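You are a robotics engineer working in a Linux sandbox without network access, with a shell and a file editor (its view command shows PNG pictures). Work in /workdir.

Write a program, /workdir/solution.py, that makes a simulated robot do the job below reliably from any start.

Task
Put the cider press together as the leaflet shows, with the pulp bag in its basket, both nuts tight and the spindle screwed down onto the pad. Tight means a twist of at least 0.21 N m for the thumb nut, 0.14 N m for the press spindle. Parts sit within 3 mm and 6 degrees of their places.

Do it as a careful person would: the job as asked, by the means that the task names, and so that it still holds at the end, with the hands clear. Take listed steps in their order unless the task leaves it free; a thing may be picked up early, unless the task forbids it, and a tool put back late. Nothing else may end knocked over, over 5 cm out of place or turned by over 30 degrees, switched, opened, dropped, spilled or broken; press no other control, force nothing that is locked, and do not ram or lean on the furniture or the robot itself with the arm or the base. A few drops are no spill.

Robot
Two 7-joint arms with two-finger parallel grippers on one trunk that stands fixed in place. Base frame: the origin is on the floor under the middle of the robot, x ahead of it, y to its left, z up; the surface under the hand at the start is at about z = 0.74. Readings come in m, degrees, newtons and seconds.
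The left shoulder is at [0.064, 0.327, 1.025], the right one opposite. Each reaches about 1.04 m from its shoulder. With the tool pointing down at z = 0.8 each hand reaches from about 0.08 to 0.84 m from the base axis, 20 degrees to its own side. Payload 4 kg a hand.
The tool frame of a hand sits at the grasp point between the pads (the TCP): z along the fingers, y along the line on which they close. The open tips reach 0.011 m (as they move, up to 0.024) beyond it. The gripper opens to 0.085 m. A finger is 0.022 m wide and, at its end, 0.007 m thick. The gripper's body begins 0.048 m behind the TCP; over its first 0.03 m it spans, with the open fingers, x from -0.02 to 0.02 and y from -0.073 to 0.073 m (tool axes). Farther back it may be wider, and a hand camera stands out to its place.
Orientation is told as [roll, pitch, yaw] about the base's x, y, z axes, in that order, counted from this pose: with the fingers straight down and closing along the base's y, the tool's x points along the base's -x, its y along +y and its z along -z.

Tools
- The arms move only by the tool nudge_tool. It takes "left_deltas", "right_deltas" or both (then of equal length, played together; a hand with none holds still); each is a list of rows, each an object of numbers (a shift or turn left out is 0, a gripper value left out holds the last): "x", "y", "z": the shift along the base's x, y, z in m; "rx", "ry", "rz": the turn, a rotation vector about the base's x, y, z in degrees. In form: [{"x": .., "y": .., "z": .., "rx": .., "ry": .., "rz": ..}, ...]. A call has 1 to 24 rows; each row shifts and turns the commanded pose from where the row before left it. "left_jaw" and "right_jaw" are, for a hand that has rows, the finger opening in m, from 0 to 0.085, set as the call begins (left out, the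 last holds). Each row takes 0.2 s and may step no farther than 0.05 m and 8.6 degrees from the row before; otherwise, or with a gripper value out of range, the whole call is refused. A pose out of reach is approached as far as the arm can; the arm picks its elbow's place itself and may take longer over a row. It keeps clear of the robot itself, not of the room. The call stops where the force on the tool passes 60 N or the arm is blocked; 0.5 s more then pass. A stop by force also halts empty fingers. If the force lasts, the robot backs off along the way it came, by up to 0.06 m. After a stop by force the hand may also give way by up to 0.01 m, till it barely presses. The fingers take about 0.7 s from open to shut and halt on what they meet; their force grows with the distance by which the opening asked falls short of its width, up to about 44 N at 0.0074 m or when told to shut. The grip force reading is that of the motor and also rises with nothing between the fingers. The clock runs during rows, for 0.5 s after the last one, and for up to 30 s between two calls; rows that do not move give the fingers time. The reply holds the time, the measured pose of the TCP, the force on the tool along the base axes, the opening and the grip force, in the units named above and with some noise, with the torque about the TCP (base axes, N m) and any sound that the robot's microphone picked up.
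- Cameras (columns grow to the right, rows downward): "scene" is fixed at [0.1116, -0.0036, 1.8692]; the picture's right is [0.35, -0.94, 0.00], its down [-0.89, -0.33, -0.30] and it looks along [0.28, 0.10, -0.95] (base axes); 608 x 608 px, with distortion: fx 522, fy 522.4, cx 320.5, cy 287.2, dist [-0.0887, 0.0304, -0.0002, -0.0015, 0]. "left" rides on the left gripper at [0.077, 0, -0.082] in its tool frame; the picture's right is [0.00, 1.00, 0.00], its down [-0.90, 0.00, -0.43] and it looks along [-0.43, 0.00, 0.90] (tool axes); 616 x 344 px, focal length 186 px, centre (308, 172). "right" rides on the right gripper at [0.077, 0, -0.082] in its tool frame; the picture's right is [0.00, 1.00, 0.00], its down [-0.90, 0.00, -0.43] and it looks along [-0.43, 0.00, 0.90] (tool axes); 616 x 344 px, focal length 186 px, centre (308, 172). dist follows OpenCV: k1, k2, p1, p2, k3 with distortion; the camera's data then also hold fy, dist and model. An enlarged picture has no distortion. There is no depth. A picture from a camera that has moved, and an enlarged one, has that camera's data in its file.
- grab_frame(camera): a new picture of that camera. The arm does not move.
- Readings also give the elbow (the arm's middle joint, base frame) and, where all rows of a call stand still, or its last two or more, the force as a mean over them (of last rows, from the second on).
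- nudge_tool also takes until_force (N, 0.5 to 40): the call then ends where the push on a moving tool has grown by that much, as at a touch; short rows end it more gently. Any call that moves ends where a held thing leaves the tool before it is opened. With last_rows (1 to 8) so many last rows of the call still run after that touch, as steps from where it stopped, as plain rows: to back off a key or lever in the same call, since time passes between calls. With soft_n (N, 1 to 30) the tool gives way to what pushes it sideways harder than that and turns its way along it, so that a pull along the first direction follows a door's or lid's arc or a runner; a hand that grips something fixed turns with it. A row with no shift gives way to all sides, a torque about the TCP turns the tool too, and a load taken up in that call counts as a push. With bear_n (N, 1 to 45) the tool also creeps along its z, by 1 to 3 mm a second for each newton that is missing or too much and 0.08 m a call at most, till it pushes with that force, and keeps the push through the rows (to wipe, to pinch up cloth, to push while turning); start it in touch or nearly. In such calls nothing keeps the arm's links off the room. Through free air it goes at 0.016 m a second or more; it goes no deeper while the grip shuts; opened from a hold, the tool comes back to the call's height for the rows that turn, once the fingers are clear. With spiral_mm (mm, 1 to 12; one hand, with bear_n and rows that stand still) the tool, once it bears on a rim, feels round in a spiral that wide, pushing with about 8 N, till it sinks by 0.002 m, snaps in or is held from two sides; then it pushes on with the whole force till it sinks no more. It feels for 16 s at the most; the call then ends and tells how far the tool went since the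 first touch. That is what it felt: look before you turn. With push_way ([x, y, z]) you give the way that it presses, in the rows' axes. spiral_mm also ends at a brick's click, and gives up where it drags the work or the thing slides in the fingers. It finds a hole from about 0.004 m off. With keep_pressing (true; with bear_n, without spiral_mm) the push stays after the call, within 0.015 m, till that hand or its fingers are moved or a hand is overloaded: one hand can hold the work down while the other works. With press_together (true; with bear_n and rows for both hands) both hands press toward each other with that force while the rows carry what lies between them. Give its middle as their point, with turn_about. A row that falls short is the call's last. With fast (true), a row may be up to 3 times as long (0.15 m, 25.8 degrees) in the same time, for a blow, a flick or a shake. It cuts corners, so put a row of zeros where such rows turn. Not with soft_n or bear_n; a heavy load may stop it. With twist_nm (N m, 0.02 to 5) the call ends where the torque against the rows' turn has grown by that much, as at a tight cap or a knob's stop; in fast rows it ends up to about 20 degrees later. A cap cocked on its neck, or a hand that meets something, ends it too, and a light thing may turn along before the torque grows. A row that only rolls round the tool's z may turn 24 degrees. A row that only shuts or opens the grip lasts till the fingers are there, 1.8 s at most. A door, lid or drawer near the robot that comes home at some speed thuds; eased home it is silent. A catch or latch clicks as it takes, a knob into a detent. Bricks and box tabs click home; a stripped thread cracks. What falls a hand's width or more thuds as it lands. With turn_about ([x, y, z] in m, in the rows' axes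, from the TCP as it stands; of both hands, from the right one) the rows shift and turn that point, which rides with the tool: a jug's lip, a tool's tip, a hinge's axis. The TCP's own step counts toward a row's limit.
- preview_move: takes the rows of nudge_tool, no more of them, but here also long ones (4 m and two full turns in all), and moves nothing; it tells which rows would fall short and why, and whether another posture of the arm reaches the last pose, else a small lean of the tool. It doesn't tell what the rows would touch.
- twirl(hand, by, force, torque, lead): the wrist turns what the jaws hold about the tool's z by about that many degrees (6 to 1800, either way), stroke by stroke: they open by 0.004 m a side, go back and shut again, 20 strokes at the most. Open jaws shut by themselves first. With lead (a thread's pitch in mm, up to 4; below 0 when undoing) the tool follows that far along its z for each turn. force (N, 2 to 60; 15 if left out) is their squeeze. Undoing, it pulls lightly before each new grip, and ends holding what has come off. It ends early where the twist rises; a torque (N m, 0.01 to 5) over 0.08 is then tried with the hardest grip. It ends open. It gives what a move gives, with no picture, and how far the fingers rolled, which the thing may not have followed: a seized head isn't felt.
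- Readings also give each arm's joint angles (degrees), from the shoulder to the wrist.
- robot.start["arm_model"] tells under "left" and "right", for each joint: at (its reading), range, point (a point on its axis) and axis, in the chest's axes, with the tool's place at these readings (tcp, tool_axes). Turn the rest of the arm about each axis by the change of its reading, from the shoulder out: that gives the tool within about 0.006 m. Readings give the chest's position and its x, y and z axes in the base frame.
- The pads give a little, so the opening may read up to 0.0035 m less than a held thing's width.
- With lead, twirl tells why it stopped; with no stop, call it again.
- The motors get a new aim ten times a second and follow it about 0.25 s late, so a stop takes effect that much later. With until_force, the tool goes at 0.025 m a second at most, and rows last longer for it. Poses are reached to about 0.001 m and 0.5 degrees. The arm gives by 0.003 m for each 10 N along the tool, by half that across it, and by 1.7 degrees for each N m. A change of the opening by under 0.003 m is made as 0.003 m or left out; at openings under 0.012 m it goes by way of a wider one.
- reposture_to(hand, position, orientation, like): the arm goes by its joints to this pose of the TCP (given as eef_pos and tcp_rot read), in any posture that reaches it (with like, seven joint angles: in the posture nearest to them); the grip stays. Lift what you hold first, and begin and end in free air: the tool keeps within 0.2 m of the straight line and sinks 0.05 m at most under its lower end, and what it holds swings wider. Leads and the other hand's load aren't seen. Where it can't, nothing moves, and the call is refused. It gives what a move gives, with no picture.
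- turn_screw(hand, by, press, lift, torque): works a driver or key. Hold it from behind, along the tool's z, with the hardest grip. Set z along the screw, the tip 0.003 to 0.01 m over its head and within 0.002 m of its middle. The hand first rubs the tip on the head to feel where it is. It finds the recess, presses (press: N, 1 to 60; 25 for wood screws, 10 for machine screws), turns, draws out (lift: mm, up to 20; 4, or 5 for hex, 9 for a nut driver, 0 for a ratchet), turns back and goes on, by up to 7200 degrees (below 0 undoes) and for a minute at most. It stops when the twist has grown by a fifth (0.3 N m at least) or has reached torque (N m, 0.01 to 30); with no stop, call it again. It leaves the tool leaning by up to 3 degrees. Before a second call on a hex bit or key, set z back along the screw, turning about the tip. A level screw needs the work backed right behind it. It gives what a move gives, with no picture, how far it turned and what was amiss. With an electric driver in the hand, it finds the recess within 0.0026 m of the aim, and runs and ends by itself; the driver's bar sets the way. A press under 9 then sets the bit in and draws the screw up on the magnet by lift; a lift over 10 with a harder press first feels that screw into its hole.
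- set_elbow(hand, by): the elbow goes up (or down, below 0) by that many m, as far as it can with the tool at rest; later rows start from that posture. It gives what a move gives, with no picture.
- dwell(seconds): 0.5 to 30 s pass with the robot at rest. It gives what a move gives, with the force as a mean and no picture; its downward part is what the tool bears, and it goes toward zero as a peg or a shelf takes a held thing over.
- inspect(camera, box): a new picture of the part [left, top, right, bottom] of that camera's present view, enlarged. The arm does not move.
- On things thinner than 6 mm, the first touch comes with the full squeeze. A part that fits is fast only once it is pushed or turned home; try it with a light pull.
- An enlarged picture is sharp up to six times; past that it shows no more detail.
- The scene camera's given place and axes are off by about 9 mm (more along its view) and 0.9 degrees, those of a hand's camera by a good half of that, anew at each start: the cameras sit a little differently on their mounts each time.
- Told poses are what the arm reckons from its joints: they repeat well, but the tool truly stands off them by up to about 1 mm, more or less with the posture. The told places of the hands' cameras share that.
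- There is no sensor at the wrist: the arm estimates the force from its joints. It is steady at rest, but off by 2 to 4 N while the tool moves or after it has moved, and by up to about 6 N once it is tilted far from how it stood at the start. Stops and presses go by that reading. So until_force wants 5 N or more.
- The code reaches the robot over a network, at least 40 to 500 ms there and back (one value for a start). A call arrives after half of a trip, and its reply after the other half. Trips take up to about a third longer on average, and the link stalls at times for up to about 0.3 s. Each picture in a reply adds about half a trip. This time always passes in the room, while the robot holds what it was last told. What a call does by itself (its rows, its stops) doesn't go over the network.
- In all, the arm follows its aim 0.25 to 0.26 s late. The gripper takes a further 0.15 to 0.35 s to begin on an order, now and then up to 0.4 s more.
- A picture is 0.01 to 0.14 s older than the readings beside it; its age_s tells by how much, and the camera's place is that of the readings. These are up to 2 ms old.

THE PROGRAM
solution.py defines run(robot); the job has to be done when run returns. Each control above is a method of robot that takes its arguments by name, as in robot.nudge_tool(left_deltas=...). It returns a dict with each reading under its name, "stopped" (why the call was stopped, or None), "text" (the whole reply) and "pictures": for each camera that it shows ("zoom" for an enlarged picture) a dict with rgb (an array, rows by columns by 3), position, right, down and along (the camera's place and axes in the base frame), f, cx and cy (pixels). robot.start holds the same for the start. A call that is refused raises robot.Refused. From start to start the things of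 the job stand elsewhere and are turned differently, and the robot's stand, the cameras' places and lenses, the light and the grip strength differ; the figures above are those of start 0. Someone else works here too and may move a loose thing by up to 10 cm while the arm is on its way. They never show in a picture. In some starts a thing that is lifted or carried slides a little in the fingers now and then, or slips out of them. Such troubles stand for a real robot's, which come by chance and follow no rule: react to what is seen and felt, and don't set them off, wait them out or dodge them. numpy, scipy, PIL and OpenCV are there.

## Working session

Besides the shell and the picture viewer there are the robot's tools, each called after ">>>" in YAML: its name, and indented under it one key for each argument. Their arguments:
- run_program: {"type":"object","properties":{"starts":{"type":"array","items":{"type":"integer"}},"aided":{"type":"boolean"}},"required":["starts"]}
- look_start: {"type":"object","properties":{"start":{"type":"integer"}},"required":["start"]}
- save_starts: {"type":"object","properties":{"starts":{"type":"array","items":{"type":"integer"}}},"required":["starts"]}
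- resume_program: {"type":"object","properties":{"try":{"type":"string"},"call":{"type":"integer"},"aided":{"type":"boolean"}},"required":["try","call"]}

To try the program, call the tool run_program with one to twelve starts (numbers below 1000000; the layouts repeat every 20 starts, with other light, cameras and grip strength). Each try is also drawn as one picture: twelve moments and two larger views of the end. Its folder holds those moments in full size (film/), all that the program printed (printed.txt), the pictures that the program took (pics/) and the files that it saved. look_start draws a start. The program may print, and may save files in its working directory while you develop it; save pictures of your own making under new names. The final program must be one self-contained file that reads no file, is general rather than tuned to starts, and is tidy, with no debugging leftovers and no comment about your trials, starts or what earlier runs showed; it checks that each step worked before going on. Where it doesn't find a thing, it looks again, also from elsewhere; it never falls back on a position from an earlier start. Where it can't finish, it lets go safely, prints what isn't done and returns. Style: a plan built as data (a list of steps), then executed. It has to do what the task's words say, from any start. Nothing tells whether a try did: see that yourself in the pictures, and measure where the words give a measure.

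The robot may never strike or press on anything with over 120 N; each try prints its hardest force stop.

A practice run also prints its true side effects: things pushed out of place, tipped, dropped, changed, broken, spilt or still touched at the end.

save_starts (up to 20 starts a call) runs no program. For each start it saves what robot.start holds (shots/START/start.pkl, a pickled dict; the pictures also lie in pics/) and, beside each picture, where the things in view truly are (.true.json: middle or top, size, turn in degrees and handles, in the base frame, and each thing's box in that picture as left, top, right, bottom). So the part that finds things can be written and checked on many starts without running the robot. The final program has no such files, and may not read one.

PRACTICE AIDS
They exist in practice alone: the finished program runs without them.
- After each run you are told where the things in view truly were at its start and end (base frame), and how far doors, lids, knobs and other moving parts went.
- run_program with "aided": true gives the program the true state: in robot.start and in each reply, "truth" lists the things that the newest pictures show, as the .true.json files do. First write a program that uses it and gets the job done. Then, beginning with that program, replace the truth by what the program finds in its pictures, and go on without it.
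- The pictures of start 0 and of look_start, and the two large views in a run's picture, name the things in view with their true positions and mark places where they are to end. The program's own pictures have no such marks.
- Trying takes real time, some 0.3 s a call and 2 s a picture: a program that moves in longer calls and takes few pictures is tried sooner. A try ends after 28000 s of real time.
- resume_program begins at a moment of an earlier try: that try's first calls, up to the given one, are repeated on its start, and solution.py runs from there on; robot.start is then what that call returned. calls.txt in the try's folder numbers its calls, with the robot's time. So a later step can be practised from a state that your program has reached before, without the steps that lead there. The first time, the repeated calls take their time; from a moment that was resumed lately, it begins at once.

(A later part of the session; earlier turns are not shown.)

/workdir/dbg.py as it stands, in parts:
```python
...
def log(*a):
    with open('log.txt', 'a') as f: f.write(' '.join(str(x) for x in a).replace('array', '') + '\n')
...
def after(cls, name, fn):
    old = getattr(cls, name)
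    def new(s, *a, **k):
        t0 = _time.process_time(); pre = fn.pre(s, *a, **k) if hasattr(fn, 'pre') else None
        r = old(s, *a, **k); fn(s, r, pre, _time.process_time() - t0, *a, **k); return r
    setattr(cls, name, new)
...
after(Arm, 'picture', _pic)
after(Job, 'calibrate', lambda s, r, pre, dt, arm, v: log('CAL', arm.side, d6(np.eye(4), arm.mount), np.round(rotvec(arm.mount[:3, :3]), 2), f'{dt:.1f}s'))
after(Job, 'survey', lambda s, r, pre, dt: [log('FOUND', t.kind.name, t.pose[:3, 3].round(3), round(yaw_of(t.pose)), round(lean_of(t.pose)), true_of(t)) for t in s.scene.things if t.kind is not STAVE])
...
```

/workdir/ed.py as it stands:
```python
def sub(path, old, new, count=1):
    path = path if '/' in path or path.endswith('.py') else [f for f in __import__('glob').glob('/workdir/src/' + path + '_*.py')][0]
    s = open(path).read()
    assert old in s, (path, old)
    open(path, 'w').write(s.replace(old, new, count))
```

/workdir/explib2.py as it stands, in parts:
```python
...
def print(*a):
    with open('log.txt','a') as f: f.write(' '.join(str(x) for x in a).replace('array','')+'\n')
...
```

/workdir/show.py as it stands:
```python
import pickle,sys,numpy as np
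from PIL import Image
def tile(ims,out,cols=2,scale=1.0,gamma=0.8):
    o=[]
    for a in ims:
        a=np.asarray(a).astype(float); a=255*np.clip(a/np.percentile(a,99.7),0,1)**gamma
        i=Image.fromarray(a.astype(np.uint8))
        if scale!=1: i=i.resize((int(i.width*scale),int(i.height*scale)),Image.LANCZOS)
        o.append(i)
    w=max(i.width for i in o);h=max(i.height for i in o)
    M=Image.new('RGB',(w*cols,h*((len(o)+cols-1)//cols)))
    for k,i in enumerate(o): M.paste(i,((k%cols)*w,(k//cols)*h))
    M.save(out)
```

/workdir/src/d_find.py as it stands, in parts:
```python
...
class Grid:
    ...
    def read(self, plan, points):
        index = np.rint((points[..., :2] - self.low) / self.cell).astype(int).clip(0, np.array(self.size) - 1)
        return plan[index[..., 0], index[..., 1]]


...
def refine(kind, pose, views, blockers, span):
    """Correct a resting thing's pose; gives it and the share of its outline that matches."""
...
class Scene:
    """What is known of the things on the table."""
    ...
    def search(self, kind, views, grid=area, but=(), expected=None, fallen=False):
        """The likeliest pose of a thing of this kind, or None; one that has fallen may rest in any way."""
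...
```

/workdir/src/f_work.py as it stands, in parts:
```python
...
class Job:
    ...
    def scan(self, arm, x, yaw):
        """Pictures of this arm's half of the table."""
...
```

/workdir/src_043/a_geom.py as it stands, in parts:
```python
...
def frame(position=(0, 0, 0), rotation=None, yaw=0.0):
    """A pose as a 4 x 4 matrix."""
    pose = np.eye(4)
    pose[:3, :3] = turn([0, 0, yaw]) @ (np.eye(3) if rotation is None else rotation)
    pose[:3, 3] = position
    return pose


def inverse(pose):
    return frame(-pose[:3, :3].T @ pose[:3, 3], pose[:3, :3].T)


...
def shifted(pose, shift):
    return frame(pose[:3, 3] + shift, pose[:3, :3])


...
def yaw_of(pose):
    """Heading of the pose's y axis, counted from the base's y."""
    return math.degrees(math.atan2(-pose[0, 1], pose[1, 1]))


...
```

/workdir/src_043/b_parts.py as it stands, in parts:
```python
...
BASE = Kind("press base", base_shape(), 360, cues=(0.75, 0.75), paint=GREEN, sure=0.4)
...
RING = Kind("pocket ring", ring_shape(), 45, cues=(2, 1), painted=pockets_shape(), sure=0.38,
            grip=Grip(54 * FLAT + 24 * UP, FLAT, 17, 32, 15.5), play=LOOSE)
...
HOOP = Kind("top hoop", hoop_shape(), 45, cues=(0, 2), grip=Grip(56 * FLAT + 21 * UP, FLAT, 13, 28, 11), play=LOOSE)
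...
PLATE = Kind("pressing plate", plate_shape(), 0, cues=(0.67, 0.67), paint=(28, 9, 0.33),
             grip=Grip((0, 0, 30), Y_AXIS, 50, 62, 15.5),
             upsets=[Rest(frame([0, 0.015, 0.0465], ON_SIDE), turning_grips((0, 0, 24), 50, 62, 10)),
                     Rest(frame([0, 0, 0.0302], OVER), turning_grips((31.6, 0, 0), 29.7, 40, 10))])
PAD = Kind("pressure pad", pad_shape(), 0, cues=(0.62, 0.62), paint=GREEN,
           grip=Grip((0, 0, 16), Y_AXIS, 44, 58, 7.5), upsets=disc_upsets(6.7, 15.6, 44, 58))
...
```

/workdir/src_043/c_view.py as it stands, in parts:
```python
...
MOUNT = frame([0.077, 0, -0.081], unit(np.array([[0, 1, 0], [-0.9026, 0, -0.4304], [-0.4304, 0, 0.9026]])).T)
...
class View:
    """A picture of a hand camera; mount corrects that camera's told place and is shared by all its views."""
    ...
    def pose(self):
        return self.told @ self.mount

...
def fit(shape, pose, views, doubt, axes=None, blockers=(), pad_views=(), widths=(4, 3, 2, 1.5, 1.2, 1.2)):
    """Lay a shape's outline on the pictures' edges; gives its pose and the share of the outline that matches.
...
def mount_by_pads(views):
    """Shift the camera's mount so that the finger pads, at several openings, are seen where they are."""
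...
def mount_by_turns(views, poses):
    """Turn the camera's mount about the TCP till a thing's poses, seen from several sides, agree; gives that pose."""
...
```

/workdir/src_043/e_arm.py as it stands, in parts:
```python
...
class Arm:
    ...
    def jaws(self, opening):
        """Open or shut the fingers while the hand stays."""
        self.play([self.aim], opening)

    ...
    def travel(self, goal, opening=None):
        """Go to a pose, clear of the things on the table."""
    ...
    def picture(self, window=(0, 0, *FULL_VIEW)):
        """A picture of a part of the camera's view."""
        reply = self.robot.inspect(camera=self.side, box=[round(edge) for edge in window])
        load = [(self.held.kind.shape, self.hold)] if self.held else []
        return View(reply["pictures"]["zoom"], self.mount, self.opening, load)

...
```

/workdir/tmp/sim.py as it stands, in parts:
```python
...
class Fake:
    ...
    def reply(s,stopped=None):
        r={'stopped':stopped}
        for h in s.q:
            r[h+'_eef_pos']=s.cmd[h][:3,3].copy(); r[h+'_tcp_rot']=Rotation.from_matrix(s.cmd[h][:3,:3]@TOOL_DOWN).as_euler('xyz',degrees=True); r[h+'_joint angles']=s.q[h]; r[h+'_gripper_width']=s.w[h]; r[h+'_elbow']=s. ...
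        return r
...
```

```bash
cd /workdir && cp -r src src_044 && cat > tmp/e1.py <<'EOF'
from ed import sub
sub('c', '''    """A picture of a hand camera; mount corrects that camera's told place and is shared by all its views."""

    def __init__(self, picture, mount, opening, load=()):''', '''    """A picture of a hand camera; mount corrects that camera's told place and is shared by all its views.

    lever (tool axes) leads to the TCP from where the told place of a camera on MOUNT would put it.
    """

    def __init__(self, picture, mount, opening, load=(), lever=(0, 0, 0)):''')
sub('c', '''        self.told = frame(picture["position"], Rotation.from_matrix(axes).as_matrix())
        self.tool = self.told @ inverse(MOUNT)
''', '''        self.tool = frame(picture["position"], Rotation.from_matrix(axes).as_matrix()) @ inverse(MOUNT) @ frame(lever)
        self.told = self.tool @ MOUNT
''')
sub('e', '''        self.offset = start[side + "_eef_pos"] - View(start["pictures"][side], self.mount, 0.085).tool[:3, 3]
''', '''        self.offset, self.lever = np.zeros(3), np.zeros(3)
''')
sub('e', '''        return View(reply["pictures"]["zoom"], self.mount, self.opening, load)
''', '''        return View(reply["pictures"]["zoom"], self.mount, self.opening, load, self.lever)

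    def align(self):
        """Close the gap between the readings and the camera's told place; a part of it turns with the hand."""
        gaps = []
        for yaw in (180, 0):
            self.travel(self.home @ frame(yaw=yaw), 0.085)
            self.jaws(0.085)
            gaps.append(self.pose[:3, 3] - self.picture().tool[:3, 3])
        fixed = np.mean(gaps, 0) * [1, 1, 0]
        self.offset = self.offset + fixed
        self.lever = self.lever + ((gaps[1] - gaps[0]) / 2 + np.mean(gaps, 0) - fixed) @ self.pose[:3, :3]
        self.aim, self.pose = shifted(self.aim, -fixed), shifted(self.pose, -fixed)
''')
sub('f', '''        for arm in self.arms:
            views = self.scan(arm, *viewpoint)
            if not arm.calibrated:
''', '''        for arm in self.arms:
            if not arm.calibrated:
                arm.align()
        for arm in self.arms:
            views = self.scan(arm, *viewpoint)
            if not arm.calibrated:
''')
EOF
./py tmp/e1.py; sed -n 1,75p src/a_geom.py; grep -n "offset" dbg.py tmp/simall tmp/sim*.py | cut -c1-160
```

```text
"""Puts the cider press together with two arms and their hand cameras.

Every part has a mesh. The hand cameras are calibrated against the finger pads and the press base, the parts are
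found by their paint and edges, and each pose is refined by laying the mesh's outline on the pictures. PLAN, at the
end of the file, lists the steps. Each step checks its result by sight or touch, and after a setback the robot
looks again and repeats it. Poses are 4 x 4 matrices in the base frame; units are m and degrees unless mm are named.
"""
import contextlib
import copy
import dataclasses
import functools
import itertools
import math

import cv2
import numpy as np
from scipy.ndimage import maximum_filter1d
from scipy.spatial.transform import Rotation

# ---------------------------------------------------------------- geometry

TABLE = 0.74
FLOORS = (TABLE, TABLE + 0.027)         # the table and the top of the rack
UP = np.array([0.0, 0.0, 1.0])
TOOL_DOWN = np.diag([-1.0, 1.0, -1.0])


def turn(vector):
    """Rotation matrix of a rotation vector in degrees."""
    return Rotation.from_rotvec(np.asarray(vector, float), degrees=True).as_matrix()


def rotvec(matrix):
    return Rotation.from_matrix(matrix).as_rotvec(degrees=True)


def wrap(angle, period=360.0):
    """The angle brought within half a period of zero."""
    return (angle + period / 2) % period - period / 2


def unit(vector):
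    return vector / np.linalg.norm(vector, axis=-1, keepdims=True).clip(1e-12)


def frame(position=(0, 0, 0), rotation=None, yaw=0.0):
    """A pose as a 4 x 4 matrix."""
    pose = np.eye(4)
    pose[:3, :3] = turn([0, 0, yaw]) @ (np.eye(3) if rotation is None else rotation)
    pose[:3, 3] = position
    return pose


def inverse(pose):
    return frame(-pose[:3, :3].T @ pose[:3, 3], pose[:3, :3].T)


def apply(pose, points):
    """Points of a pose's own frame, told in the frame that the pose is in."""
    return np.asarray(points, float) @ pose[:3, :3].T + pose[:3, 3]


def shifted(pose, shift):
    return frame(pose[:3, 3] + shift, pose[:3, :3])


def raised(pose, height):
    return shifted(pose, UP * height)


def at_height(pose, z):
    return raised(pose, z - pose[2, 3])


def yaw_of(pose):
dbg.py:25:                t += f" t={r['time_s']} p={(1e3 * (r[h + '_eef_pos'] - arm.offset)).round(1)} e={(1e3 * (r[h + '_eef_pos'] - arm.offset - arm.aim[:3, 
dbg.py:88:                arms=[dict(mount=a.mount.copy(), offset=a.offset, aim=a.aim) for a in job.arms])
dbg.py:106:            a.mount[:] = d['mount']; a.offset = d['offset']; a.aim = d['aim']
tmp/sim.py:10:        for a in job.arms: a.offset=np.zeros(3); a.note(s.reply()); a.aim=a.pose
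```

```bash
cd /workdir && cat > tmp/e2.py <<'EOF'
from ed import sub
sub('e', '''        self.offset = self.offset + fixed
        self.lever = self.lever + ((gaps[1] - gaps[0]) / 2 + np.mean(gaps, 0) - fixed) @ self.pose[:3, :3]
''', '''        self.offset, self.lever = self.offset + fixed, self.lever + (gaps[-1] - fixed) @ self.pose[:3, :3]
''')
sub('f', '''            if not arm.calibrated:
                arm.align()
''', '''            arm.align()
''')
s=open('dbg.py').read()
s=s.replace("offset=a.offset, aim=a.aim)","offset=a.offset, lever=a.lever, aim=a.aim)").replace("a.offset = d['offset'];","a.offset = d['offset']; a.lever = d['lever'];")
s=s.replace("after(Job, 'calibrate',","after(Arm, 'align', lambda s, r, pre, dt: log('ALIGN', s.side, (1e3 * s.offset).round(2), (1e3 * s.lever).round(2)))\nafter(Job, 'calibrate',",1)
open('dbg.py','w').write(s)
EOF
./py tmp/e2.py; cat tmp/sim.py | head -40; cat tmp/simall; ls runs/044_start137/pics | wc -l; ls runs/052_start157/pics | wc -l; cat src/b_parts.py | sed -n 60,279p | grep -n -i "hoop\|pad\b\|PAD \|PLATE\|RING" | cut -c1-200
```

```text
"""kinematic dry run of the planner on jittered layouts: sim.py SEED0 SEED1"""
from dev import *
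import glob,time,traceback
import builtins
class Fake:
    class Refused(Exception): pass
    def __init__(s,start): s.start=start; s.ev=[]; s.width=None; s.n=0
    def bind(s,job):
        s.job=job; s.A={a.side:a for a in job.arms}; s.q={a.side:a.home_joints.copy() for a in job.arms}; s.cmd={a.side:a.home.copy() for a in job.arms}; s.w={a.side:0.085 for a in job.arms}
        for a in job.arms: a.offset=np.zeros(3); a.note(s.reply()); a.aim=a.pose
    def reply(s,stopped=None):
        r={'stopped':stopped}
        for h in s.q:
            r[h+'_eef_pos']=s.cmd[h][:3,3].copy(); r[h+'_tcp_rot']=Rotation.from_matrix(s.cmd[h][:3,:3]@TOOL_DOWN).as_euler('xyz',degrees=True); r[h+'_joint angles']=s.q[h]; r[h+'_gripper_width']=s.w[h]; r[h+'_elbow']=s.A[h].linkage.forward(s.q[h])[1][3]
        return r
    def nudge_tool(s,**k):
        h='left' if 'left_deltas' in k else 'right'; a=s.A[h]; L=a.linkage; s.n+=1
        if h+'_jaw' in k: s.w[h]=max(k[h+'_jaw'],s.width or 0) if k[h+'_jaw']==0 else k[h+'_jaw']
        assert 1<=len(k[h+'_deltas'])<=24
        for r in k[h+'_deltas']:
            d=np.array([r['x'],r['y'],r['z']]); v=np.array([r['rx'],r['ry'],r['rz']])
            assert np.linalg.norm(d)<=0.05 and np.linalg.norm(v)<=8.6,(d,v)
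            p=frame(s.cmd[h][:3,3]+d,turn(v)@s.cmd[h][:3,:3]); q=L.solve(p,s.q[h])
            if q is None or (abs(q)>L.limits[:,1]+2).any() or q[3]<4: s.ev.append(f'short {h} {None if q is None else q.round()}'); continue
            s.cmd[h],s.q[h]=p,q
            room=s.job.scene.room(*s.skip); g=room.gap(room.tight,p,hand_dots(round(s.w[h],3))[1])
            if g<0: s.ev.append(f'hit {g:.3f} {p[:3,3].round(3)} {[f.name for f in traceback.extract_stack()][-6:-2]}')
        return s.reply()
    skip=()
    def reposture_to(s,hand,position,orientation,like):
        s.cmd[hand]=frame(position,Rotation.from_euler('xyz',orientation,degrees=True).as_matrix()@TOOL_DOWN); q=s.A[hand].linkage.solve(s.cmd[hand],like,rounds=40)
        if q is None: s.ev.append('repost'); q=like
        s.q[hand]=np.array(q); return s.reply()
    def twirl(s,**k): return s.reply()
    def set_elbow(s,**k): s.ev.append('elbow'); return s.reply()
class Dry(Job):
    def locate(s,t,v): pass
    def relocate(s,*a): pass
    def seek(s,*a): pass
    def check_hold(s,*a): pass
#!/bin/bash
m=$((($1+$2)/2))
(OMP_NUM_THREADS=1 ./py tmp/sim.py $1 $m > tmp/s1.txt &  OMP_NUM_THREADS=1 ./py tmp/sim.py $m $2 > tmp/s2.txt; wait); cat tmp/s1.txt tmp/s2.txt | grep -c ' ok '; cat tmp/s1.txt tmp/s2.txt | grep -E 'FAIL|: the|: there|\[|Error|[0-9][0-9]s ' | cut -c1-260
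356
364
7:def plate_shape():
198:RING = Kind("pocket ring", ring_shape(), 45, cues=(2, 1), painted=pockets_shape(), sure=0.38,
203:HOOP = Kind("top hoop", hoop_shape(), 45, cues=(0, 2), grip=Grip(56 * FLAT + 21 * UP, FLAT, 13, 28, 11), play=LOOSE)
207:PLATE = Kind("pressing plate", plate_shape(), 0, cues=(0.67, 0.67), paint=(28, 9, 0.33),
211:PAD = Kind("pressure pad", pad_shape(), 0, cues=(0.62, 0.62), paint=GREEN,
```

```bash
cd /workdir && sed -n 50,127p src/b_parts.py | cut -c1-150; sed -n 190,225p src/b_parts.py | cut -c1-150; grep -n "def refine" -A22 src/d_find.py; grep -n "def tipped" -A16 src/d_find.py
```

```text
    outside = lathe([(65.5, 0), (62.5, 6), (62.5, 21), (49.6, 21), (49.6, 18)], 8, flats=True)
    return Shape(outside, lathe([(49.6, 18), (59.5, 18), (59.5, 6), (65.5, 0)], 8, flats=True))


def stave_shape():
    sections = [(15.65, 3.65, 0), (16.5, 4.5, 1.3), (16.5, 4.5, 90.7), (15.65, 3.65, 92)]
    rings = [np.array([(-x, -y, z), (x, -y, z), (x, y, z), (-x, y, z)]) / 1000 for x, y, z in sections]
    walls = [np.array([a[k - 1], a[k], b[k], b[k - 1]]) for a, b in zip(rings, rings[1:]) for k in range(4)]
    return Shape(walls + [rings[-1], rings[0][::-1]])


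def bag_shape():
    body, knot = lathe([(37.3, 0), (40.3, 8), (40.3, 54), (33.3, 63)], 24), lathe([(7, 71), (10.8, 88), (0, 88)], 16)
    return Shape(body + knot, lathe([(33.3, 63), (7, 63), (7, 71)], 24))


def plate_shape():
    return Shape(lathe([(16.8, 0), (45.5, 0), (46.5, 1), (46.5, 12), (25.2, 12), (25.2, 30.2), (16.8, 30.2),
                        (16.8, 0)]))


def pad_shape():
    return Shape(lathe([(0, 0), (16, 0), (16, 6.7), (22, 6.7), (22, 15.6), (0, 15.6)]), lines=circle(7.4, 15.6))


def beam_shape():
    half = [(30, -17), (134, -12), (134, 12), (30, 17)]
    lines = circle(13, 16) + circle(6.3, 16) + circle(4.7, 16, (POST, 0)) + circle(4.7, 16, (-POST, 0))
    return Shape(prism(half + [(-x, -y) for x, y in half], 0, 16), lines=lines)


def nut_shape():
    return Shape(lathe([(4.4, 0), (8.6, 0), (8.6, 4.2), (14.7, 4.2), (14.7, 14), (4.4, 14), (4.4, 0)], 24))


def spindle_shape():
    screw = lathe([(0, 0), (4.8, 0), (5.8, 1), (5.8, 64), (12.3, 64), (12.3, 84), (11.3, 85), (0, 85)], 20)
    return Shape(screw + moved(rod(4, -40, 40, 14), frame([0, 0, 0.075], turn([0, 90, 0]))))


def studs_shape(xs, low, top):
    return Shape([face for x in xs for face in lathe([(4, low), (4, top - 1), (3, top), (0, top)], 16, (x, 0))])


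def rack_shape():
    """A block with eight slots and a square hole."""
    lines = rectangle((-6.6, 6.6), (65.4, 78.6), 27)
    for slot in RACK_SLOTS:
        lines += [(apply(slot, ends), normal) for ends, normal in rectangle((-16.8, 16.8), (-4.8, 4.8), 21)]
    return Shape(box((-135.5, 135.5), (-47, 92), (0, 27)), lines=lines)


def leaflet_shape():
    """A sloping sheet, ruled into panels."""
    slope = frame(rotation=turn([0, -60, 0]))
    rules = [((8, y, 0), (272, y, 0)) for y in range(-200, 201, 100)]
    rules += [((x, -200, 0), (x, 200, 0)) for x in range(96, 273, 88)]
    lines = [ends for ends, _ in rectangle((0, 320), (-210, 210), 0)[1:]] + list(np.array(rules) / 1000)
    strips = [box((x, x + 10), (-210, 210), (-1, 0))[4] for x in range(0, 320, 10)]
    return Shape([], moved(strips, slope), [(apply(slope, ends), slope[:3, 2]) for ends in lines])


def apple_shape(height):
    return Shape(lathe([(0, 0), (25, 3), (39, 22), (41, 42), (35, height - 17), (18, height - 4), (0, height)], 16))


# ---------------------------------------------------------------- shapes of a hand (mm, in the tool's frame)

def reach_of_tips(opening):
    """How far the finger tips stand beyond the TCP at this opening (both in m)."""
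    return math.sqrt(0.0575 ** 2 - (opening / 2 - 0.0055) ** 2) - 0.0332


def mirrored(half_width, y, z):
    """Faces of a box on one finger and of its like on the other."""
    return [face for side in (-1, 1) for face in box((-half_width, half_width), sorted(side * np.array(y)), z)]


    paint: tuple = None                 # hue, its spread and the saturation; None for dark grey
    painted: Shape = None               # the portion that has the paint, if it is not the whole
    sought: Shape = None                # the portion by which it is sought, if it is not the whole
    sure: float = 0.5                   # the share of its outline that has to match the pictures
    vague: float = 8                    # how far off (mm) the first guess at its place may be
    grip: Grip = None                   # for when it is upright; None for what is never taken
    upsets: tuple = ()                  # its other rests, first that on its side
    play: tuple = (1.5, 0.3, 2, 0, 0, 0)    # how it may shift (mm) and turn (degrees) between the fingers

    def dots(self):
        return self.shape.dots(0.012)

    def rests(self):
        return [Rest(np.eye(4), [self.grip]), *self.upsets]

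    def rest_at(self, pose):
        """The rest that a pose is nearest to."""
        up = pose[2, :3]
        return min(self.rests, key=lambda rest: abs(rest.pose[2, 2] - up[2]) - abs(rest.pose[2, :2] @ up[:2]) / 2)

    def turns(self):
        """The turns about its axis that leave it the same."""
        return [frame(yaw=yaw) for yaw in np.arange(0, 360, self.period or 15)]


X_AXIS, Y_AXIS, Z_AXIS = np.eye(3)
FLAT = turn([0, 0, 22.5]) @ X_AXIS      # the direction of an octagon's first flat
ON_SIDE, OVER = turn([90, 0, 0]), turn([0, 180, 0])
SLANTS = (45, -45, 52, -52, 38, -38, 58, -58)
GREEN = (148, 42, 0.26)
LOOSE = (1, 0.5, 2, 1, 2, 0.5)


def turning_grips(point, width, opening, depth):
143:def refine(kind, pose, views, blockers, span):
144-    """Correct a resting thing's pose; gives it and the share of its outline that matches."""
145-    spin = {0: 0, 45: 1}.get(kind.period, 0.5) if level(pose) else 0.5 if kind.period else 2
146-    axes, before = frame(middle_of(kind, pose)), pose
147-    pose = sweep(kind.shape, pose, views, (span, 40 if kind is LEAFLET else span, 0, 0, 0, span * spin), axes, blockers)
148-    if level(pose):
149-        fits = [fit(kind.shape, start, views, (3, 3, 0, 0, 0, 4 * spin), axes, blockers) for start in (before, pose)]
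150-        return max(fits, key=lambda found: found[1])
151-    rest, widths = lying(kind, pose), (4, 3, 3, 2, 2, 1.5, 1.2, 1.2)
152-    axes = frame(middle_of(kind, rest), yaw=heading_of(pose))
153-    flat = fit(kind.shape, rest, views, (3, 3, 0, 0, 2 * kind.play[5], 4), axes, blockers, widths=widths)
154-    propped = fit(kind.shape, pose, views, (2, 2, 2, 3, 8, 3), axes, blockers, widths=widths)
155-    return propped if kind.period and propped[1] > 1.2 * flat[1] else flat
156-
157-
158-def tipped(kind, pose, views, blockers):
159-    """The pose of a thing that may be lifted or tilted by what is under it; its share is marked down for that."""
160-    pose, share = fit(kind.shape, pose, views, (2, 2, 2, 3, 3, 0), None, blockers, widths=(8, 6, 4, 3, 2, 1.5, 1.2))
161-    return pose, share / 1.25 * (apply(pose, kind.dots)[:, 2].min() > TABLE - 0.001)
162-
163-
164-def merit(found):
165-    """How convincing a score, a pose and the share of its outline that matches are together."""
158:def tipped(kind, pose, views, blockers):
159-    """The pose of a thing that may be lifted or tilted by what is under it; its share is marked down for that."""
160-    pose, share = fit(kind.shape, pose, views, (2, 2, 2, 3, 3, 0), None, blockers, widths=(8, 6, 4, 3, 2, 1.5, 1.2))
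161-    return pose, share / 1.25 * (apply(pose, kind.dots)[:, 2].min() > TABLE - 0.001)
162-
163-
164-def merit(found):
165-    """How convincing a score, a pose and the share of its outline that matches are together."""
166-    return found[0] * found[2] ** 2
167-
168-
169-class Tumble:
170-    """The search for a fallen thing that may lean on others, at any height and turn."""
171-
172-    def __init__(self, kind, views, grid, others):
173-        self.kind, self.views, self.grid, self.chance = kind, views, grid, np.random.default_rng(0)
174-        self.solids = [(t.kind.shape, t.pose) for t in others]
```

```bash
cd /workdir && cat > tmp/track.py <<'EOF'
from dev import *
import json
run=sys.argv[1]; lo=int(sys.argv[2]) if len(sys.argv)>2 else 0
fs=sorted(glob.glob(f'runs/{run}/pics/*_zoom.json'))
def load(f,mount,w=0.085):
    p=json.load(open(f)); p['rgb']=cv2.cvtColor(cv2.imread(f[:-4]+'png'),cv2.COLOR_BGR2RGB); return View(p,mount,w)
mounts=[np.eye(4),np.eye(4)]; bases=[]
for m,k in zip(mounts,(0,9)):
    views=[load(f,m) for f in fs[k:k+3]]; pads=[load(fs[k+3],m,0.0853),load(fs[k+4],m,0.0603)]; rv=[load(f,m) for f in fs[k+5:k+9]]
    mount_by_pads(pads); sc=Scene(); base=sc.search(BASE,views)
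    base=mount_by_turns(rv,[refine(BASE,base,[v],(),12)[0] for v in rv])
    base,sh=fit(BASE.shape,base,rv+views[-1:],(3,3,1,0,0,1),pad_views=pads,widths=(4,3,3,2,2,1.5,1.2,1.2,1.2)); bases.append(base)
    print('base',base[:3,3],yaw_of(base),sh,1e3*m[:3,3])
base=bases[0]
Z={RING:.036,HOOP:.114,PLATE:.108,PAD:.132}
for f in fs[lo:]:
    v0=load(f,np.eye(4),0.03)
    if np.linalg.norm((v0.tool[:3,3]-base[:3,3])[:2])>0.22: continue
    best=None
    for i,m in enumerate(mounts):
        v=load(f,m,0.03); out=[]; tot=0
        for kind in (BASE,RING,HOOP,PLATE,PAD):
            seat=bases[i]@frame([0,0,Z.get(kind,0)])
            block=[(k.shape,bases[i]@frame([0,0,Z[k]])) for k in (HOOP,) if k is not kind]
            p,sh=refine(kind,seat,[v],block,3); tot+=sh
            if sh>0.5: out.append(f'{kind.name.split()[-1]} {(1e3*(p-seat)[:2,3]).round(1)} {sh:.2f}')
        if best is None or tot>best[0]: best=(tot,i,out)
    if any('hoop' in o or 'pad' in o or 'plate' in o for o in best[2]): print(f.split('/')[-1][:4],'lr'[best[1]],round(yaw_of(v.tool)),*best[2],sep=' | ')
EOF
(OMP_NUM_THREADS=1 ./py tmp/track.py 044_start137 105 > tmp/t1.txt & OMP_NUM_THREADS=1 ./py tmp/track.py 052_start157 105 > tmp/t2.txt; wait); sed 's/  */ /g' tmp/t1.txt; echo; sed 's/  */ /g' tmp/t2.txt
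```

```text
base [ 0.564 -0.0094 0.7393] -95.75302657298144 0.737855862085267 [-3.2902 2.1503 -0.8735]
base [ 0.565 -0.0083 0.7413] -95.65801199060105 0.7667586666925922 [ 0.1715 -0.2535 -0.9954]
379_ | r | -125 | base [-0.2 0.4] 0.68 | hoop [ 0. -3.1] 0.53
382_ | r | -125 | hoop [ 0.5 -3.3] 0.60
383_ | r | -125 | base [-0.2 0.3] 0.66 | hoop [ 0.4 -3. ] 0.66
390_ | r | -125 | base [-0. 0.5] 0.51 | hoop [ 0.4 -3.2] 0.62 | plate [-0.4 0.6] 0.82
402_ | r | -126 | base [0. 0.1] 0.69 | hoop [ 0.9 -3.5] 0.80 | plate [-0. 0.6] 0.59
403_ | r | -126 | hoop [ 0.6 -3.6] 0.64 | plate [-0.2 0.5] 0.53
405_ | r | -126 | plate [-0.2 0.8] 0.51
406_ | r | -126 | base [-0.2 0.4] 0.67 | hoop [ 0.5 -3. ] 0.72 | plate [-0.2 0.6] 0.65
407_ | r | -126 | hoop [ 0.5 -3.3] 0.58 | plate [-0.3 0.6] 0.61
413_ | r | -125 | plate [-0.1 0.7] 0.51 | pad [0.2 0.9] 0.72
423_ | r | -95 | hoop [-0. -3.2] 0.52 | pad [0.2 0.2] 0.71
424_ | l | -95 | hoop [-5.8 -3.7] 0.50 | pad [-4.9 -1.1] 0.75
426_ | r | -95 | base [ 0.1 -0.1] 0.50 | hoop [-0. -3.1] 0.52 | pad [0.1 0.3] 0.69
428_ | r | -95 | hoop [ 1. -3.2] 0.53 | pad [-0.1 0.7] 0.61
429_ | r | -95 | hoop [ 1. -3.2] 0.52 | pad [-0.2 0.4] 0.65
430_ | r | -95 | hoop [ 1. -3.1] 0.51 | pad [-0.1 0.5] 0.66
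438_ | r | -95 | hoop [ 0.4 -2.7] 0.60
479_ | l | -65 | base [ 0.3 -0.9] 0.51 | hoop [ 0.5 -4.4] 0.61 | plate [ 0.8 -1.7] 0.55
480_ | l | -65 | base [-0. -0.8] 0.52 | hoop [ 0.7 -4.6] 0.56 | plate [ 1.4 -2.4] 0.54
483_ | l | -65 | plate [ 0.7 -1. ] 0.57
484_ | l | -65 | base [ 0. -0.9] 0.53 | hoop [ 0.7 -4.6] 0.68 | plate [ 1.9 -0.4] 0.56
485_ | l | -65 | base [ 0.1 -0.8] 0.52 | hoop [ 0.8 -4.6] 0.62
486_ | l | -65 | hoop [ 2.5 -4.2] 0.50
584_ | r | -21 | base [-0. 0.6] 0.70 | hoop [-0.2 -2.7] 0.69
585_ | r | -21 | base [-0.4 0.2] 0.50 | hoop [-0.6 -2.4] 0.65
586_ | r | -21 | hoop [-0.5 -2.3] 0.59
589_ | r | -21 | hoop [-1.7 -3.9] 0.55
590_ | r | -21 | hoop [-0.8 -2.5] 0.66
591_ | r | -21 | hoop [-0.8 -2.4] 0.60
714_ | r | -81 | hoop [ 4.3 -0.4] 0.57
715_ | r | -81 | base [4.1 0.1] 0.51 | hoop [ 4.4 -0.3] 0.58
717_ | l | -81 | hoop [ 0.3 -2.1] 0.61
718_ | r | -81 | hoop [ 4. -0.5] 0.69
719_ | r | -81 | hoop [ 3.9 -0.5] 0.68

base [ 0.564 -0.0083 0.7396] -95.68406332409235 0.6932193737858322 [ 0.9487 -1.8987 -2.2105]
base [ 0.5631 -0.0084 0.7402] -95.74791033407408 0.7255267813929762 [ 0.408 -0.6006 -6.2954]
354_ | r | -126 | hoop [-0. 1.] 0.60
355_ | r | -126 | base [-0.2 -0.1] 0.67 | hoop [0.1 1.3] 0.66
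363_ | r | -126 | base [0. 0.1] 0.51 | hoop [0.2 1.3] 0.65 | plate [-1. 0.4] 0.83
374_ | r | -126 | hoop [-0.6 -0.4] 0.53
375_ | r | -126 | base [-0.4 -0.2] 0.66 | hoop [0.2 0.9] 0.70
376_ | r | -126 | hoop [-0.1 0.9] 0.60 | plate [-1.3 0.2] 0.52
378_ | r | -126 | plate [-1. 0.5] 0.51
379_ | r | -126 | base [-0.2 0. ] 0.64 | hoop [0. 1.4] 0.71 | plate [-1. 0.4] 0.64
380_ | r | -126 | hoop [0.1 1.1] 0.63 | plate [-1.1 0.4] 0.62
389_ | r | -126 | hoop [0.4 1.1] 0.52 | plate [-1.5 0.3] 0.50 | pad [-2. 0.3] 0.69
398_ | r | -96 | pad [-2.6 -0.6] 0.66
399_ | r | -96 | pad [-2.7 -0.8] 0.62
400_ | r | -96 | pad [-2.4 -0.1] 0.67
402_ | l | -96 | hoop [-1.6 0.5] 0.51 | pad [-3.8 0.4] 0.57
403_ | r | -96 | hoop [-0.2 1.2] 0.53 | pad [-2.9 0.1] 0.58
404_ | r | -96 | hoop [-0.2 1.1] 0.52 | pad [-2.9 -0. ] 0.59
413_ | r | -96 | hoop [-0. 1.5] 0.64
484_ | l | -66 | hoop [-0.7 0.5] 0.60 | plate [-1.8 -0.4] 0.63
485_ | l | -66 | hoop [-0.4 0.3] 0.59 | plate [-1.8 -1.2] 0.55
488_ | l | -66 | plate [-1.6 -0.5] 0.56
489_ | l | -66 | hoop [-0.8 0.3] 0.63 | plate [-1.4 -0. ] 0.75
490_ | l | -66 | hoop [-0.7 0.2] 0.61 | plate [-1.6 -0.6] 0.67
559_ | r | -21 | base [0.1 0.1] 0.79 | hoop [-0.1 0.7] 0.95
560_ | l | -21 | hoop [0.9 1.2] 0.64
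561_ | l | -21 | hoop [0.8 1.2] 0.60
564_ | l | -21 | base [-1.7 1.3] 0.71 | hoop [-1.4 0.4] 0.59
565_ | l | -21 | hoop [0.9 1. ] 0.65
566_ | l | -21 | hoop [1. 1.] 0.60
712_ | l | -82 | hoop [-0.3 1.5] 0.55
713_ | l | -82 | hoop [-0.2 1.7] 0.59
714_ | l | -82 | hoop [-0.3 1.6] 0.57
716_ | l | -82 | hoop [-0.1 1. ] 0.57
717_ | l | -82 | hoop [-0.4 1.8] 0.64
718_ | l | -82 | hoop [-0.5 1.8] 0.64
```

```bash
cd /workdir && sed -i 's/^for f in fs\[lo:\]:/for f in fs[lo:int(sys.argv[3]) if len(sys.argv)>3 else None]:/' tmp/track.py && ls runs/044_start137/pics/*_zoom.json | sed 's/.*pics.//; s/_zoom.json//' | sed -n '85,125p' | tr '\n' ' '; sed -i 's/if sh>0.5: out/if sh>0.42: out/' tmp/track.py; OMP_NUM_THREADS=2 ./py tmp/track.py 044_start137 84 118 | sed 's/  */ /g'; grep -v "^$" runs/044_start137/printed.txt | head
```

```text
286 287 288 296 299 312 314 316 325 326 327 329 330 331 341 345 354 355 357 358 367 370 378 379 382 383 390 392 401 402 403 405 406 407 413 415 423 424 426 428 429 base [ 0.564 -0.0094 0.7393] -95.75302657298144 0.737855862085267 [-3.2902 2.1503 -0.8735]
base [ 0.565 -0.0083 0.7413] -95.65801199060105 0.7667586666925922 [ 0.1715 -0.2535 -0.9954]
287_ | l | 107 | base [-0.1 0.2] 0.65 | ring [-0.1 -0.8] 0.56 | hoop [ 0.3 -0.8] 0.44
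288_ | l | 107 | base [0. 0.] 0.69 | ring [ 0.1 -0.5] 0.57 | pad [ 1.7 -0.4] 0.43
325_ | l | -118 | base [-4. 2.5] 0.64 | ring [-4.3 -1.4] 0.57 | pad [-2.9 -0.6] 0.55
326_ | l | -118 | base [-3.8 2.6] 0.61 | ring [-4.7 -1.1] 0.54 | pad [-2.8 0.7] 0.48
327_ | r | -118 | base [0.2 0.6] 0.58 | ring [0.1 0.1] 0.56 | pad [ 0.8 -2.9] 0.48
329_ | r | -118 | base [0.6 0.5] 0.65 | ring [ 0.5 -0.1] 0.51 | pad [-1.4 -0.7] 0.44
330_ | r | -118 | base [0.4 0.5] 0.67 | ring [0.6 0. ] 0.51 | pad [-2.9 4.7] 0.44
341_ | r | -118 | base [0.4 0.5] 0.65 | ring [ 0.2 -0.1] 0.62 | hoop [ 1. -2.9] 0.64
354_ | l | 115 | base [-0.1 0.4] 0.44 | hoop [ 1.2 -4.5] 0.53
355_ | l | 115 | base [-0.3 0. ] 0.61 | hoop [ 1.3 -4.4] 0.59
357_ | l | 115 | hoop [ 1. -4.7] 0.52
358_ | l | 115 | base [-0.4 0.1] 0.59 | hoop [ 1. -4.5] 0.66
367_ | l | 114 | base [ 0.5 -0.3] 0.45 | hoop [ 1.8 -3. ] 0.45
378_ | r | -125 | base [0.3 0.4] 0.51 | hoop [ 0.5 -3.4] 0.50
379_ | r | -125 | base [-0.2 0.4] 0.68 | hoop [ 0. -3.1] 0.53
382_ | r | -125 | base [-0. 0.4] 0.46 | hoop [ 0.5 -3.3] 0.60
383_ | r | -125 | base [-0.2 0.3] 0.66 | hoop [ 0.4 -3. ] 0.66 | pad [-1.6 -2.3] 0.44
390_ | r | -125 | base [-0. 0.5] 0.51 | hoop [ 0.4 -3.2] 0.62 | plate [-0.4 0.6] 0.82
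401_ | r | -126 | hoop [ 1.2 -3. ] 0.47 | plate [-0.3 0.4] 0.49
402_ | r | -126 | base [0. 0.1] 0.69 | hoop [ 0.9 -3.5] 0.80 | plate [-0. 0.6] 0.59
403_ | r | -126 | base [0.1 0.3] 0.48 | hoop [ 0.6 -3.6] 0.64 | plate [-0.2 0.5] 0.53
405_ | r | -126 | hoop [ 0.3 -4. ] 0.48 | plate [-0.2 0.8] 0.51
406_ | r | -126 | base [-0.2 0.4] 0.67 | hoop [ 0.5 -3. ] 0.72 | plate [-0.2 0.6] 0.65 | pad [-3.8 -4.5] 0.50
407_ | r | -126 | base [0.1 0.5] 0.47 | hoop [ 0.5 -3.3] 0.58 | plate [-0.3 0.6] 0.61
set the top hoop on the staves: the top hoop is not where it should be
The press is put together.
```

```bash
cd /workdir && ./S 053_start137 10 200 | cut -c1-200; ./S 053_start137 11 200 | cut -c1-200
```

```text
STEP 10 set the top hoop on the staves after call 253 cpu 66
CHOOSE top hoop right [51.7373 21.4303 21. ] yaw -158 lean 0 final 0.2s
 refine top hoop [-0.2 1.5 0. 0. 0. -0.1] 0.74
 refine top hoop [-3.2 1.5 0. 0. 0. -0.9] 0.74
 refine top hoop [-0.2 -1.8 0. 0. 0. -2.2] 0.28
LOCATE top hoop [-0.2 1.5 0. 0. 0. -0.1] 0.4s
HOLD 1.2s [ 0. -0.3 -2. 0.1 -0.4 0.2] PRIOR 
 refine press base [-1.3 0.5 0. 0. 0. -0.2] 0.76
 refine pocket ring [-0.7 0.6 0. 0. 0. 0.4] 0.66
LINEUP [ 1. -0.5 2. -0.1 0.4 -0.3] 2.0s
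#275 r 12r[0,0,-29.0,0,0,0] uf=10 p=[614.6 -35.7 894.5] e=[-0.1 0.5 14.1][0. 0.3 0.3] F=[2 1 1] Tz=-0.07 w=12.0 q7=26 STOP=felt
LOWER True [ 0.6 -0.1 8.2]
 refine top hoop [-0.5 0.2 0. 0. 0. -0. ] 0.6
 fit tip [ 0.4 -0.5 2.4 -0.3 0. -0. ] 0.74
CONFIRM top hoop True [-0.5 0.2 0. 0. 0. -0. ] 
STEP 11 put the pulp bag in the basket after call 278 cpu 69
CHOOSE pulp bag left (0, 0, 88) yaw 180 lean 0 final 0.2s
 guess pulp bag 0 1.21 [0.361 0.445 0.74 ]
 refine pulp bag [0.2 0.5 0. 0. 0. 0. ] 0.68
 refine pulp bag [-5.8 0.5 0. 0. 0. 0. ] 0.68
LOCATE pulp bag [0.2 0.5 0. 0. 0. 0. ] 0.2s
HOLD 0.7s [ 0.6 -0. -0.5 -0. 0. 0. ] PRIOR 
 refine press base [ 1.2 -0.6 0. 0. 0. 0.1] 0.77
LINEUP [ 0.1 1.1 0.5 0. -0. -0.1] 1.2s
#298 l 24r[0,0,-59.1,0,0,0] uf=10 p=[563.3 -8.5 908.5] e=[1. 0.4 -1.3][-0.2 0.1 0.1] F=[-1 1 0] Tz=0.15 w=20 q7=23
#299 l 17r[0,0,-41.9,0,0,0] uf=10 p=[563.2 -8.7 874.2] e=[0.9 0.2 6.3][-0.3 0. 0.1] F=[-2 0 -1] Tz=-0.14 w=20 q7=22 STOP=felt
LOWER True [-0.1 -0.2 0.4]
 refine pulp bag [ 0. -0.9 0. 0. 0. 0. ] 0.49
 fit tip [-0.2 0.2 0.2 0.2 0.3 0. ] 0.49
CONFIRM pulp bag True [ 0. -0.9 0. 0. 0. 0. ] 
```

```bash
cd /workdir && cat runs/053_start1{37,56,57,61,62,63,64}/log.txt runs/043_*/log.txt 2>/dev/null | grep CONFIRM | ./py -c "
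import sys,re,numpy as np,collections
D=collections.defaultdict(list)
for l in sys.stdin:
    m=re.match(r'CONFIRM (.*) (True|False) \[([^]]*)\]',l); v=np.array(m[3].split(),float); D[m[1]].append((round(float(np.hypot(*v[:2])),1),m[2][0]))
for k,v in D.items(): print(k,len(v),'median',np.median([a for a,b in v]),sorted(v)[-5:])
"; grep -n -B7 -A6 "held up" runs/053_start156/log.txt | grep -v inspec | sed 's/  */ /g' | cut -c1-330; grep -n "class Thing" -A16 src/d_find.py
```

```text
pocket ring 19 median 0.6 [(0.8, 'T'), (0.8, 'T'), (0.9, 'T'), (1.0, 'T'), (1.1, 'T')]
stave 152 median 0.7 [(1.5, 'T'), (1.5, 'T'), (1.5, 'T'), (1.5, 'T'), (2.1, 'T')]
top hoop 19 median 0.6 [(0.8, 'T'), (0.8, 'T'), (1.0, 'T'), (1.2, 'T'), (1.6, 'T')]
pulp bag 21 median 0.9 [(1.4, 'T'), (1.5, 'T'), (1.5, 'T'), (4.2, 'F'), (4.5, 'F')]
pressing plate 19 median 0.7 [(0.9, 'T'), (0.9, 'T'), (1.0, 'T'), (1.1, 'T'), (1.1, 'T')]
pressure pad 19 median 0.4 [(0.7, 'T'), (0.7, 'T'), (0.7, 'T'), (1.1, 'T'), (1.3, 'T')]
cross beam 19 median 0.6 [(0.8, 'T'), (0.8, 'T'), (0.9, 'T'), (1.0, 'T'), (1.1, 'T')]
781- refine spindle [-1.1 -0.1 0.9 0.1 0.5 6.3] 0.43
782-LOCATE spindle [ 0.8 0.1 0.2 0.2 -0.9 -4.1] 1.1s
783-#540 nudge_ l deltas=17r[19.8,7.4,-78.0,-0.9,29.2,-125.7] jaw=0.022 t=1100.2 p=[608.5 417.2 805.2] e=[0.3 -1.3 0.3][0.3 -0.4 -0. ] F=[-1 2 0] Tz=0.01 w=22.3 q=[7 62 2 60 28 82 45]
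784-#541 nudge_ l deltas=1r[0.0,0.0,0.0,-0.0,-0.0,-0.0] jaw=0.022 t=1101.0 p=[608.2 417. 805. ] e=[-0. -1.5 0.1][0.2 -0.3 -0.1] F=[-1 0 0] Tz=-0.15 w=22.3 q=[7 62 2 60 28 82 45]
785-#542 nudge_ l deltas=4r[0.0,0.0,-19.3,0.0,0.0,-0.0] until_force=8 t=1102.3 p=[608.2 417. 785.5] e=[-0. -1.5 -0.1][0.2 -0.2 -0.1] F=[1 1 1] Tz=0.12 w=22.3 q=[7 64 2 60 28 80 44]
786-#543 nudge_ l deltas=5r[0.0,0.0,-18.0,0.0,0.0,0.0] until_force=8 t=1103.9 p=[608. 417.7 769.8] e=[-0.2 -0.8 2.2][0.3 -0.3 -0.1] F=[-1 1 4] Tz=-0.03 w=23.2 q=[7 65 2 60 28 78 43]
787-#544 nudge_ l deltas=1r[0.2,0.6,-1.7,-0.2,0.2,0.1] t=1105.2 p=[607.5 418. 765.5] e=[-0.9 -1.1 -0.4][0.2 -0.2 -0. ] F=[0 0 0] Tz=0.15 w=28.8 q=[7 66 2 60 28 79 44] STOP=stopped in row 1 (left hand): the held thing left the tool
788:PRINT start the spindle on its thread: the left arm was held up
789-#545 nudge_ l deltas=3r[0.0,0.0,39.0,0.0,0.0,0.0] t=1106.4 p=[607.5 417.8 804. ] e=[0. -0.2 -0.5][-0. -0.2 -0. ] F=[0 0 -1] Tz=-0.08 w=22.1 q=[7 62 2 60 28 82 45]
790-#546 nudge_ r deltas=1r[0.0,0.0,0.0,0.0,0.0,0.0] t=1107.1 p=[419.8 -449.9 1079.5] e=[-0.1 0. 0.1][0. 0. 0.] F=[3 1 3] Tz=-0.14 w=43.9 q=[-36 11 -21 89 4 81 104]
791-CHOOSE spindle left (0, 0, 48) yaw -61 lean 36 ('stage', ([0.5368, 0.3157, 0.746 ]), 0) 0.2s
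792-#547 nudge_ l deltas=5r[-26.0,34.4,78.4,-28.7,-21.6,15.7] jaw=0.085 t=1109.7 p=[581.6 452.7 882.6] e=[0.1 0.3 -0.3][0.1 0.1 0.2] F=[-2 0 -1] Tz=-0.24 w=85.2 q=[-19 40 -10 81 7 60 53]
794-#549 nudge_ l deltas=14r[7.0,-41.5,0.0,-0.0,-0.0,110.0] jaw=0.085 t=1113.2 p=[589.1 410.3 882. ] e=[0.5 -0.6 -0.9][-0.1 -0. 0.2] F=[-2 1 0] Tz=-0.27 w=85.2 q=[2 40 18 82 -14 60 -46]
--
992- refine spindle [-0.9 -0.1 0.4 0. 1.4 7.7] 0.59
993- refine spindle [ 0.2 -0. 0.4 -0. -1.2 1.3] 0.58
994- refine spindle [ 0.5 0.1 -0.6 0. 3.4 0.2] 0.57
995- refine spindle [ 1.9 0.1 -0.6 -0. -1.8 -0.2] 0.58
996- refine spindle [ 2. 0.1 -0.5 -0. -1.9 0.1] 0.58
997-LOCATE spindle [ 6.2 -0.4 0.8 -0.1 -4.5 -3.3] 37.1s
998-#629 nudge_ l deltas=24r[-2.5,-9.8,-82.7,52.6,-17.0,-49.0] jaw=0.024 t=1319.5 p=[274.8 133. 937.6] e=[-0.8 -0.2 135. ][0. -0.4 -0.1] F=[1 1 -1] Tz=-0.07 w=24.0 q=[120 35 58 120 16 59 -120]
999:PRINT start the spindle on its thread: the left arm was held up
1000-#630 nudge_ l deltas=1r[0.0,0.0,0.0,0.0,0.0,0.0] t=1320.2 p=[274.8 132.9 937.7] e=[0. -0.1 0.1][-0.1 0.1 -0. ] F=[1 1 -1] Tz=-0.05 w=24.0 q=[120 34 58 120 16 59 -120]
1001-#631 nudge_ r deltas=1r[0.0,0.0,0.0,0.0,0.0,0.0] t=1321.0 p=[419.8 -449.9 1079.4] e=[-0.1 0. 0. ][0. 0. 0.] F=[3 -1 2] Tz=0.06 w=43.9 q=[-36 11 -21 89 4 81 104]
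1002-CHOOSE spindle left (0, 0, 35) yaw 48 lean 38 ('stage', ([0.5373, 0.3155, 0.746 ]), 0) 0.6s
1003-#632 nudge_ l deltas=24r[7.0,30.8,8.1,13.8,31.9,-141.2] jaw=0.085 t=1327.1 p=[282.1 164.6 945.6] e=[0.3 0.8 -0.1][0.1 -0.2 0.2] F=[-2 -2 1] Tz=-0.17 w=84.8 q=[158 -59 64 125 51 91 -17]
1004-#633 nudge_ l deltas=3r[0.0,0.0,-62.8,0.0,0.0,0.0] jaw=0.085 t=1328.3 p=[281.7 163.4 882.5] e=[-0.1 -0.4 -0.4][0.1 -0.2 0.2] F=[-1 0 2] Tz=-0.13 w=84.8 q=[161 -64 72 132 60 85 -22]
260:class Thing:
261-    """One thing on the table, as far as it is known."""
262-    kind: Kind
263-    pose: np.ndarray
264-    on: "Thing" = None                  # what it stands in or on, if not the table
265-    held: bool = False
266-    disturbed: bool = False             # whether it may have fallen over
267-    cramped: bool = False               # whether there was no room for the usual grips
268-    drags: tuple = ()                   # the directions in which it was dragged to make room
269-    arm: "Arm" = None                   # the arm that held it last
270-    beds: tuple = ()                    # support and pose of where it was taken from and where it is going
271-    place: "Place" = None               # the place in the press that it has got
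272-
273-
274-class Room:
275-    """Heights of what the arms must stay above, with margins from tight to vast."""
276-    grid = Grid((0, -0.85), (1.1, 0.85), 0.002)
```

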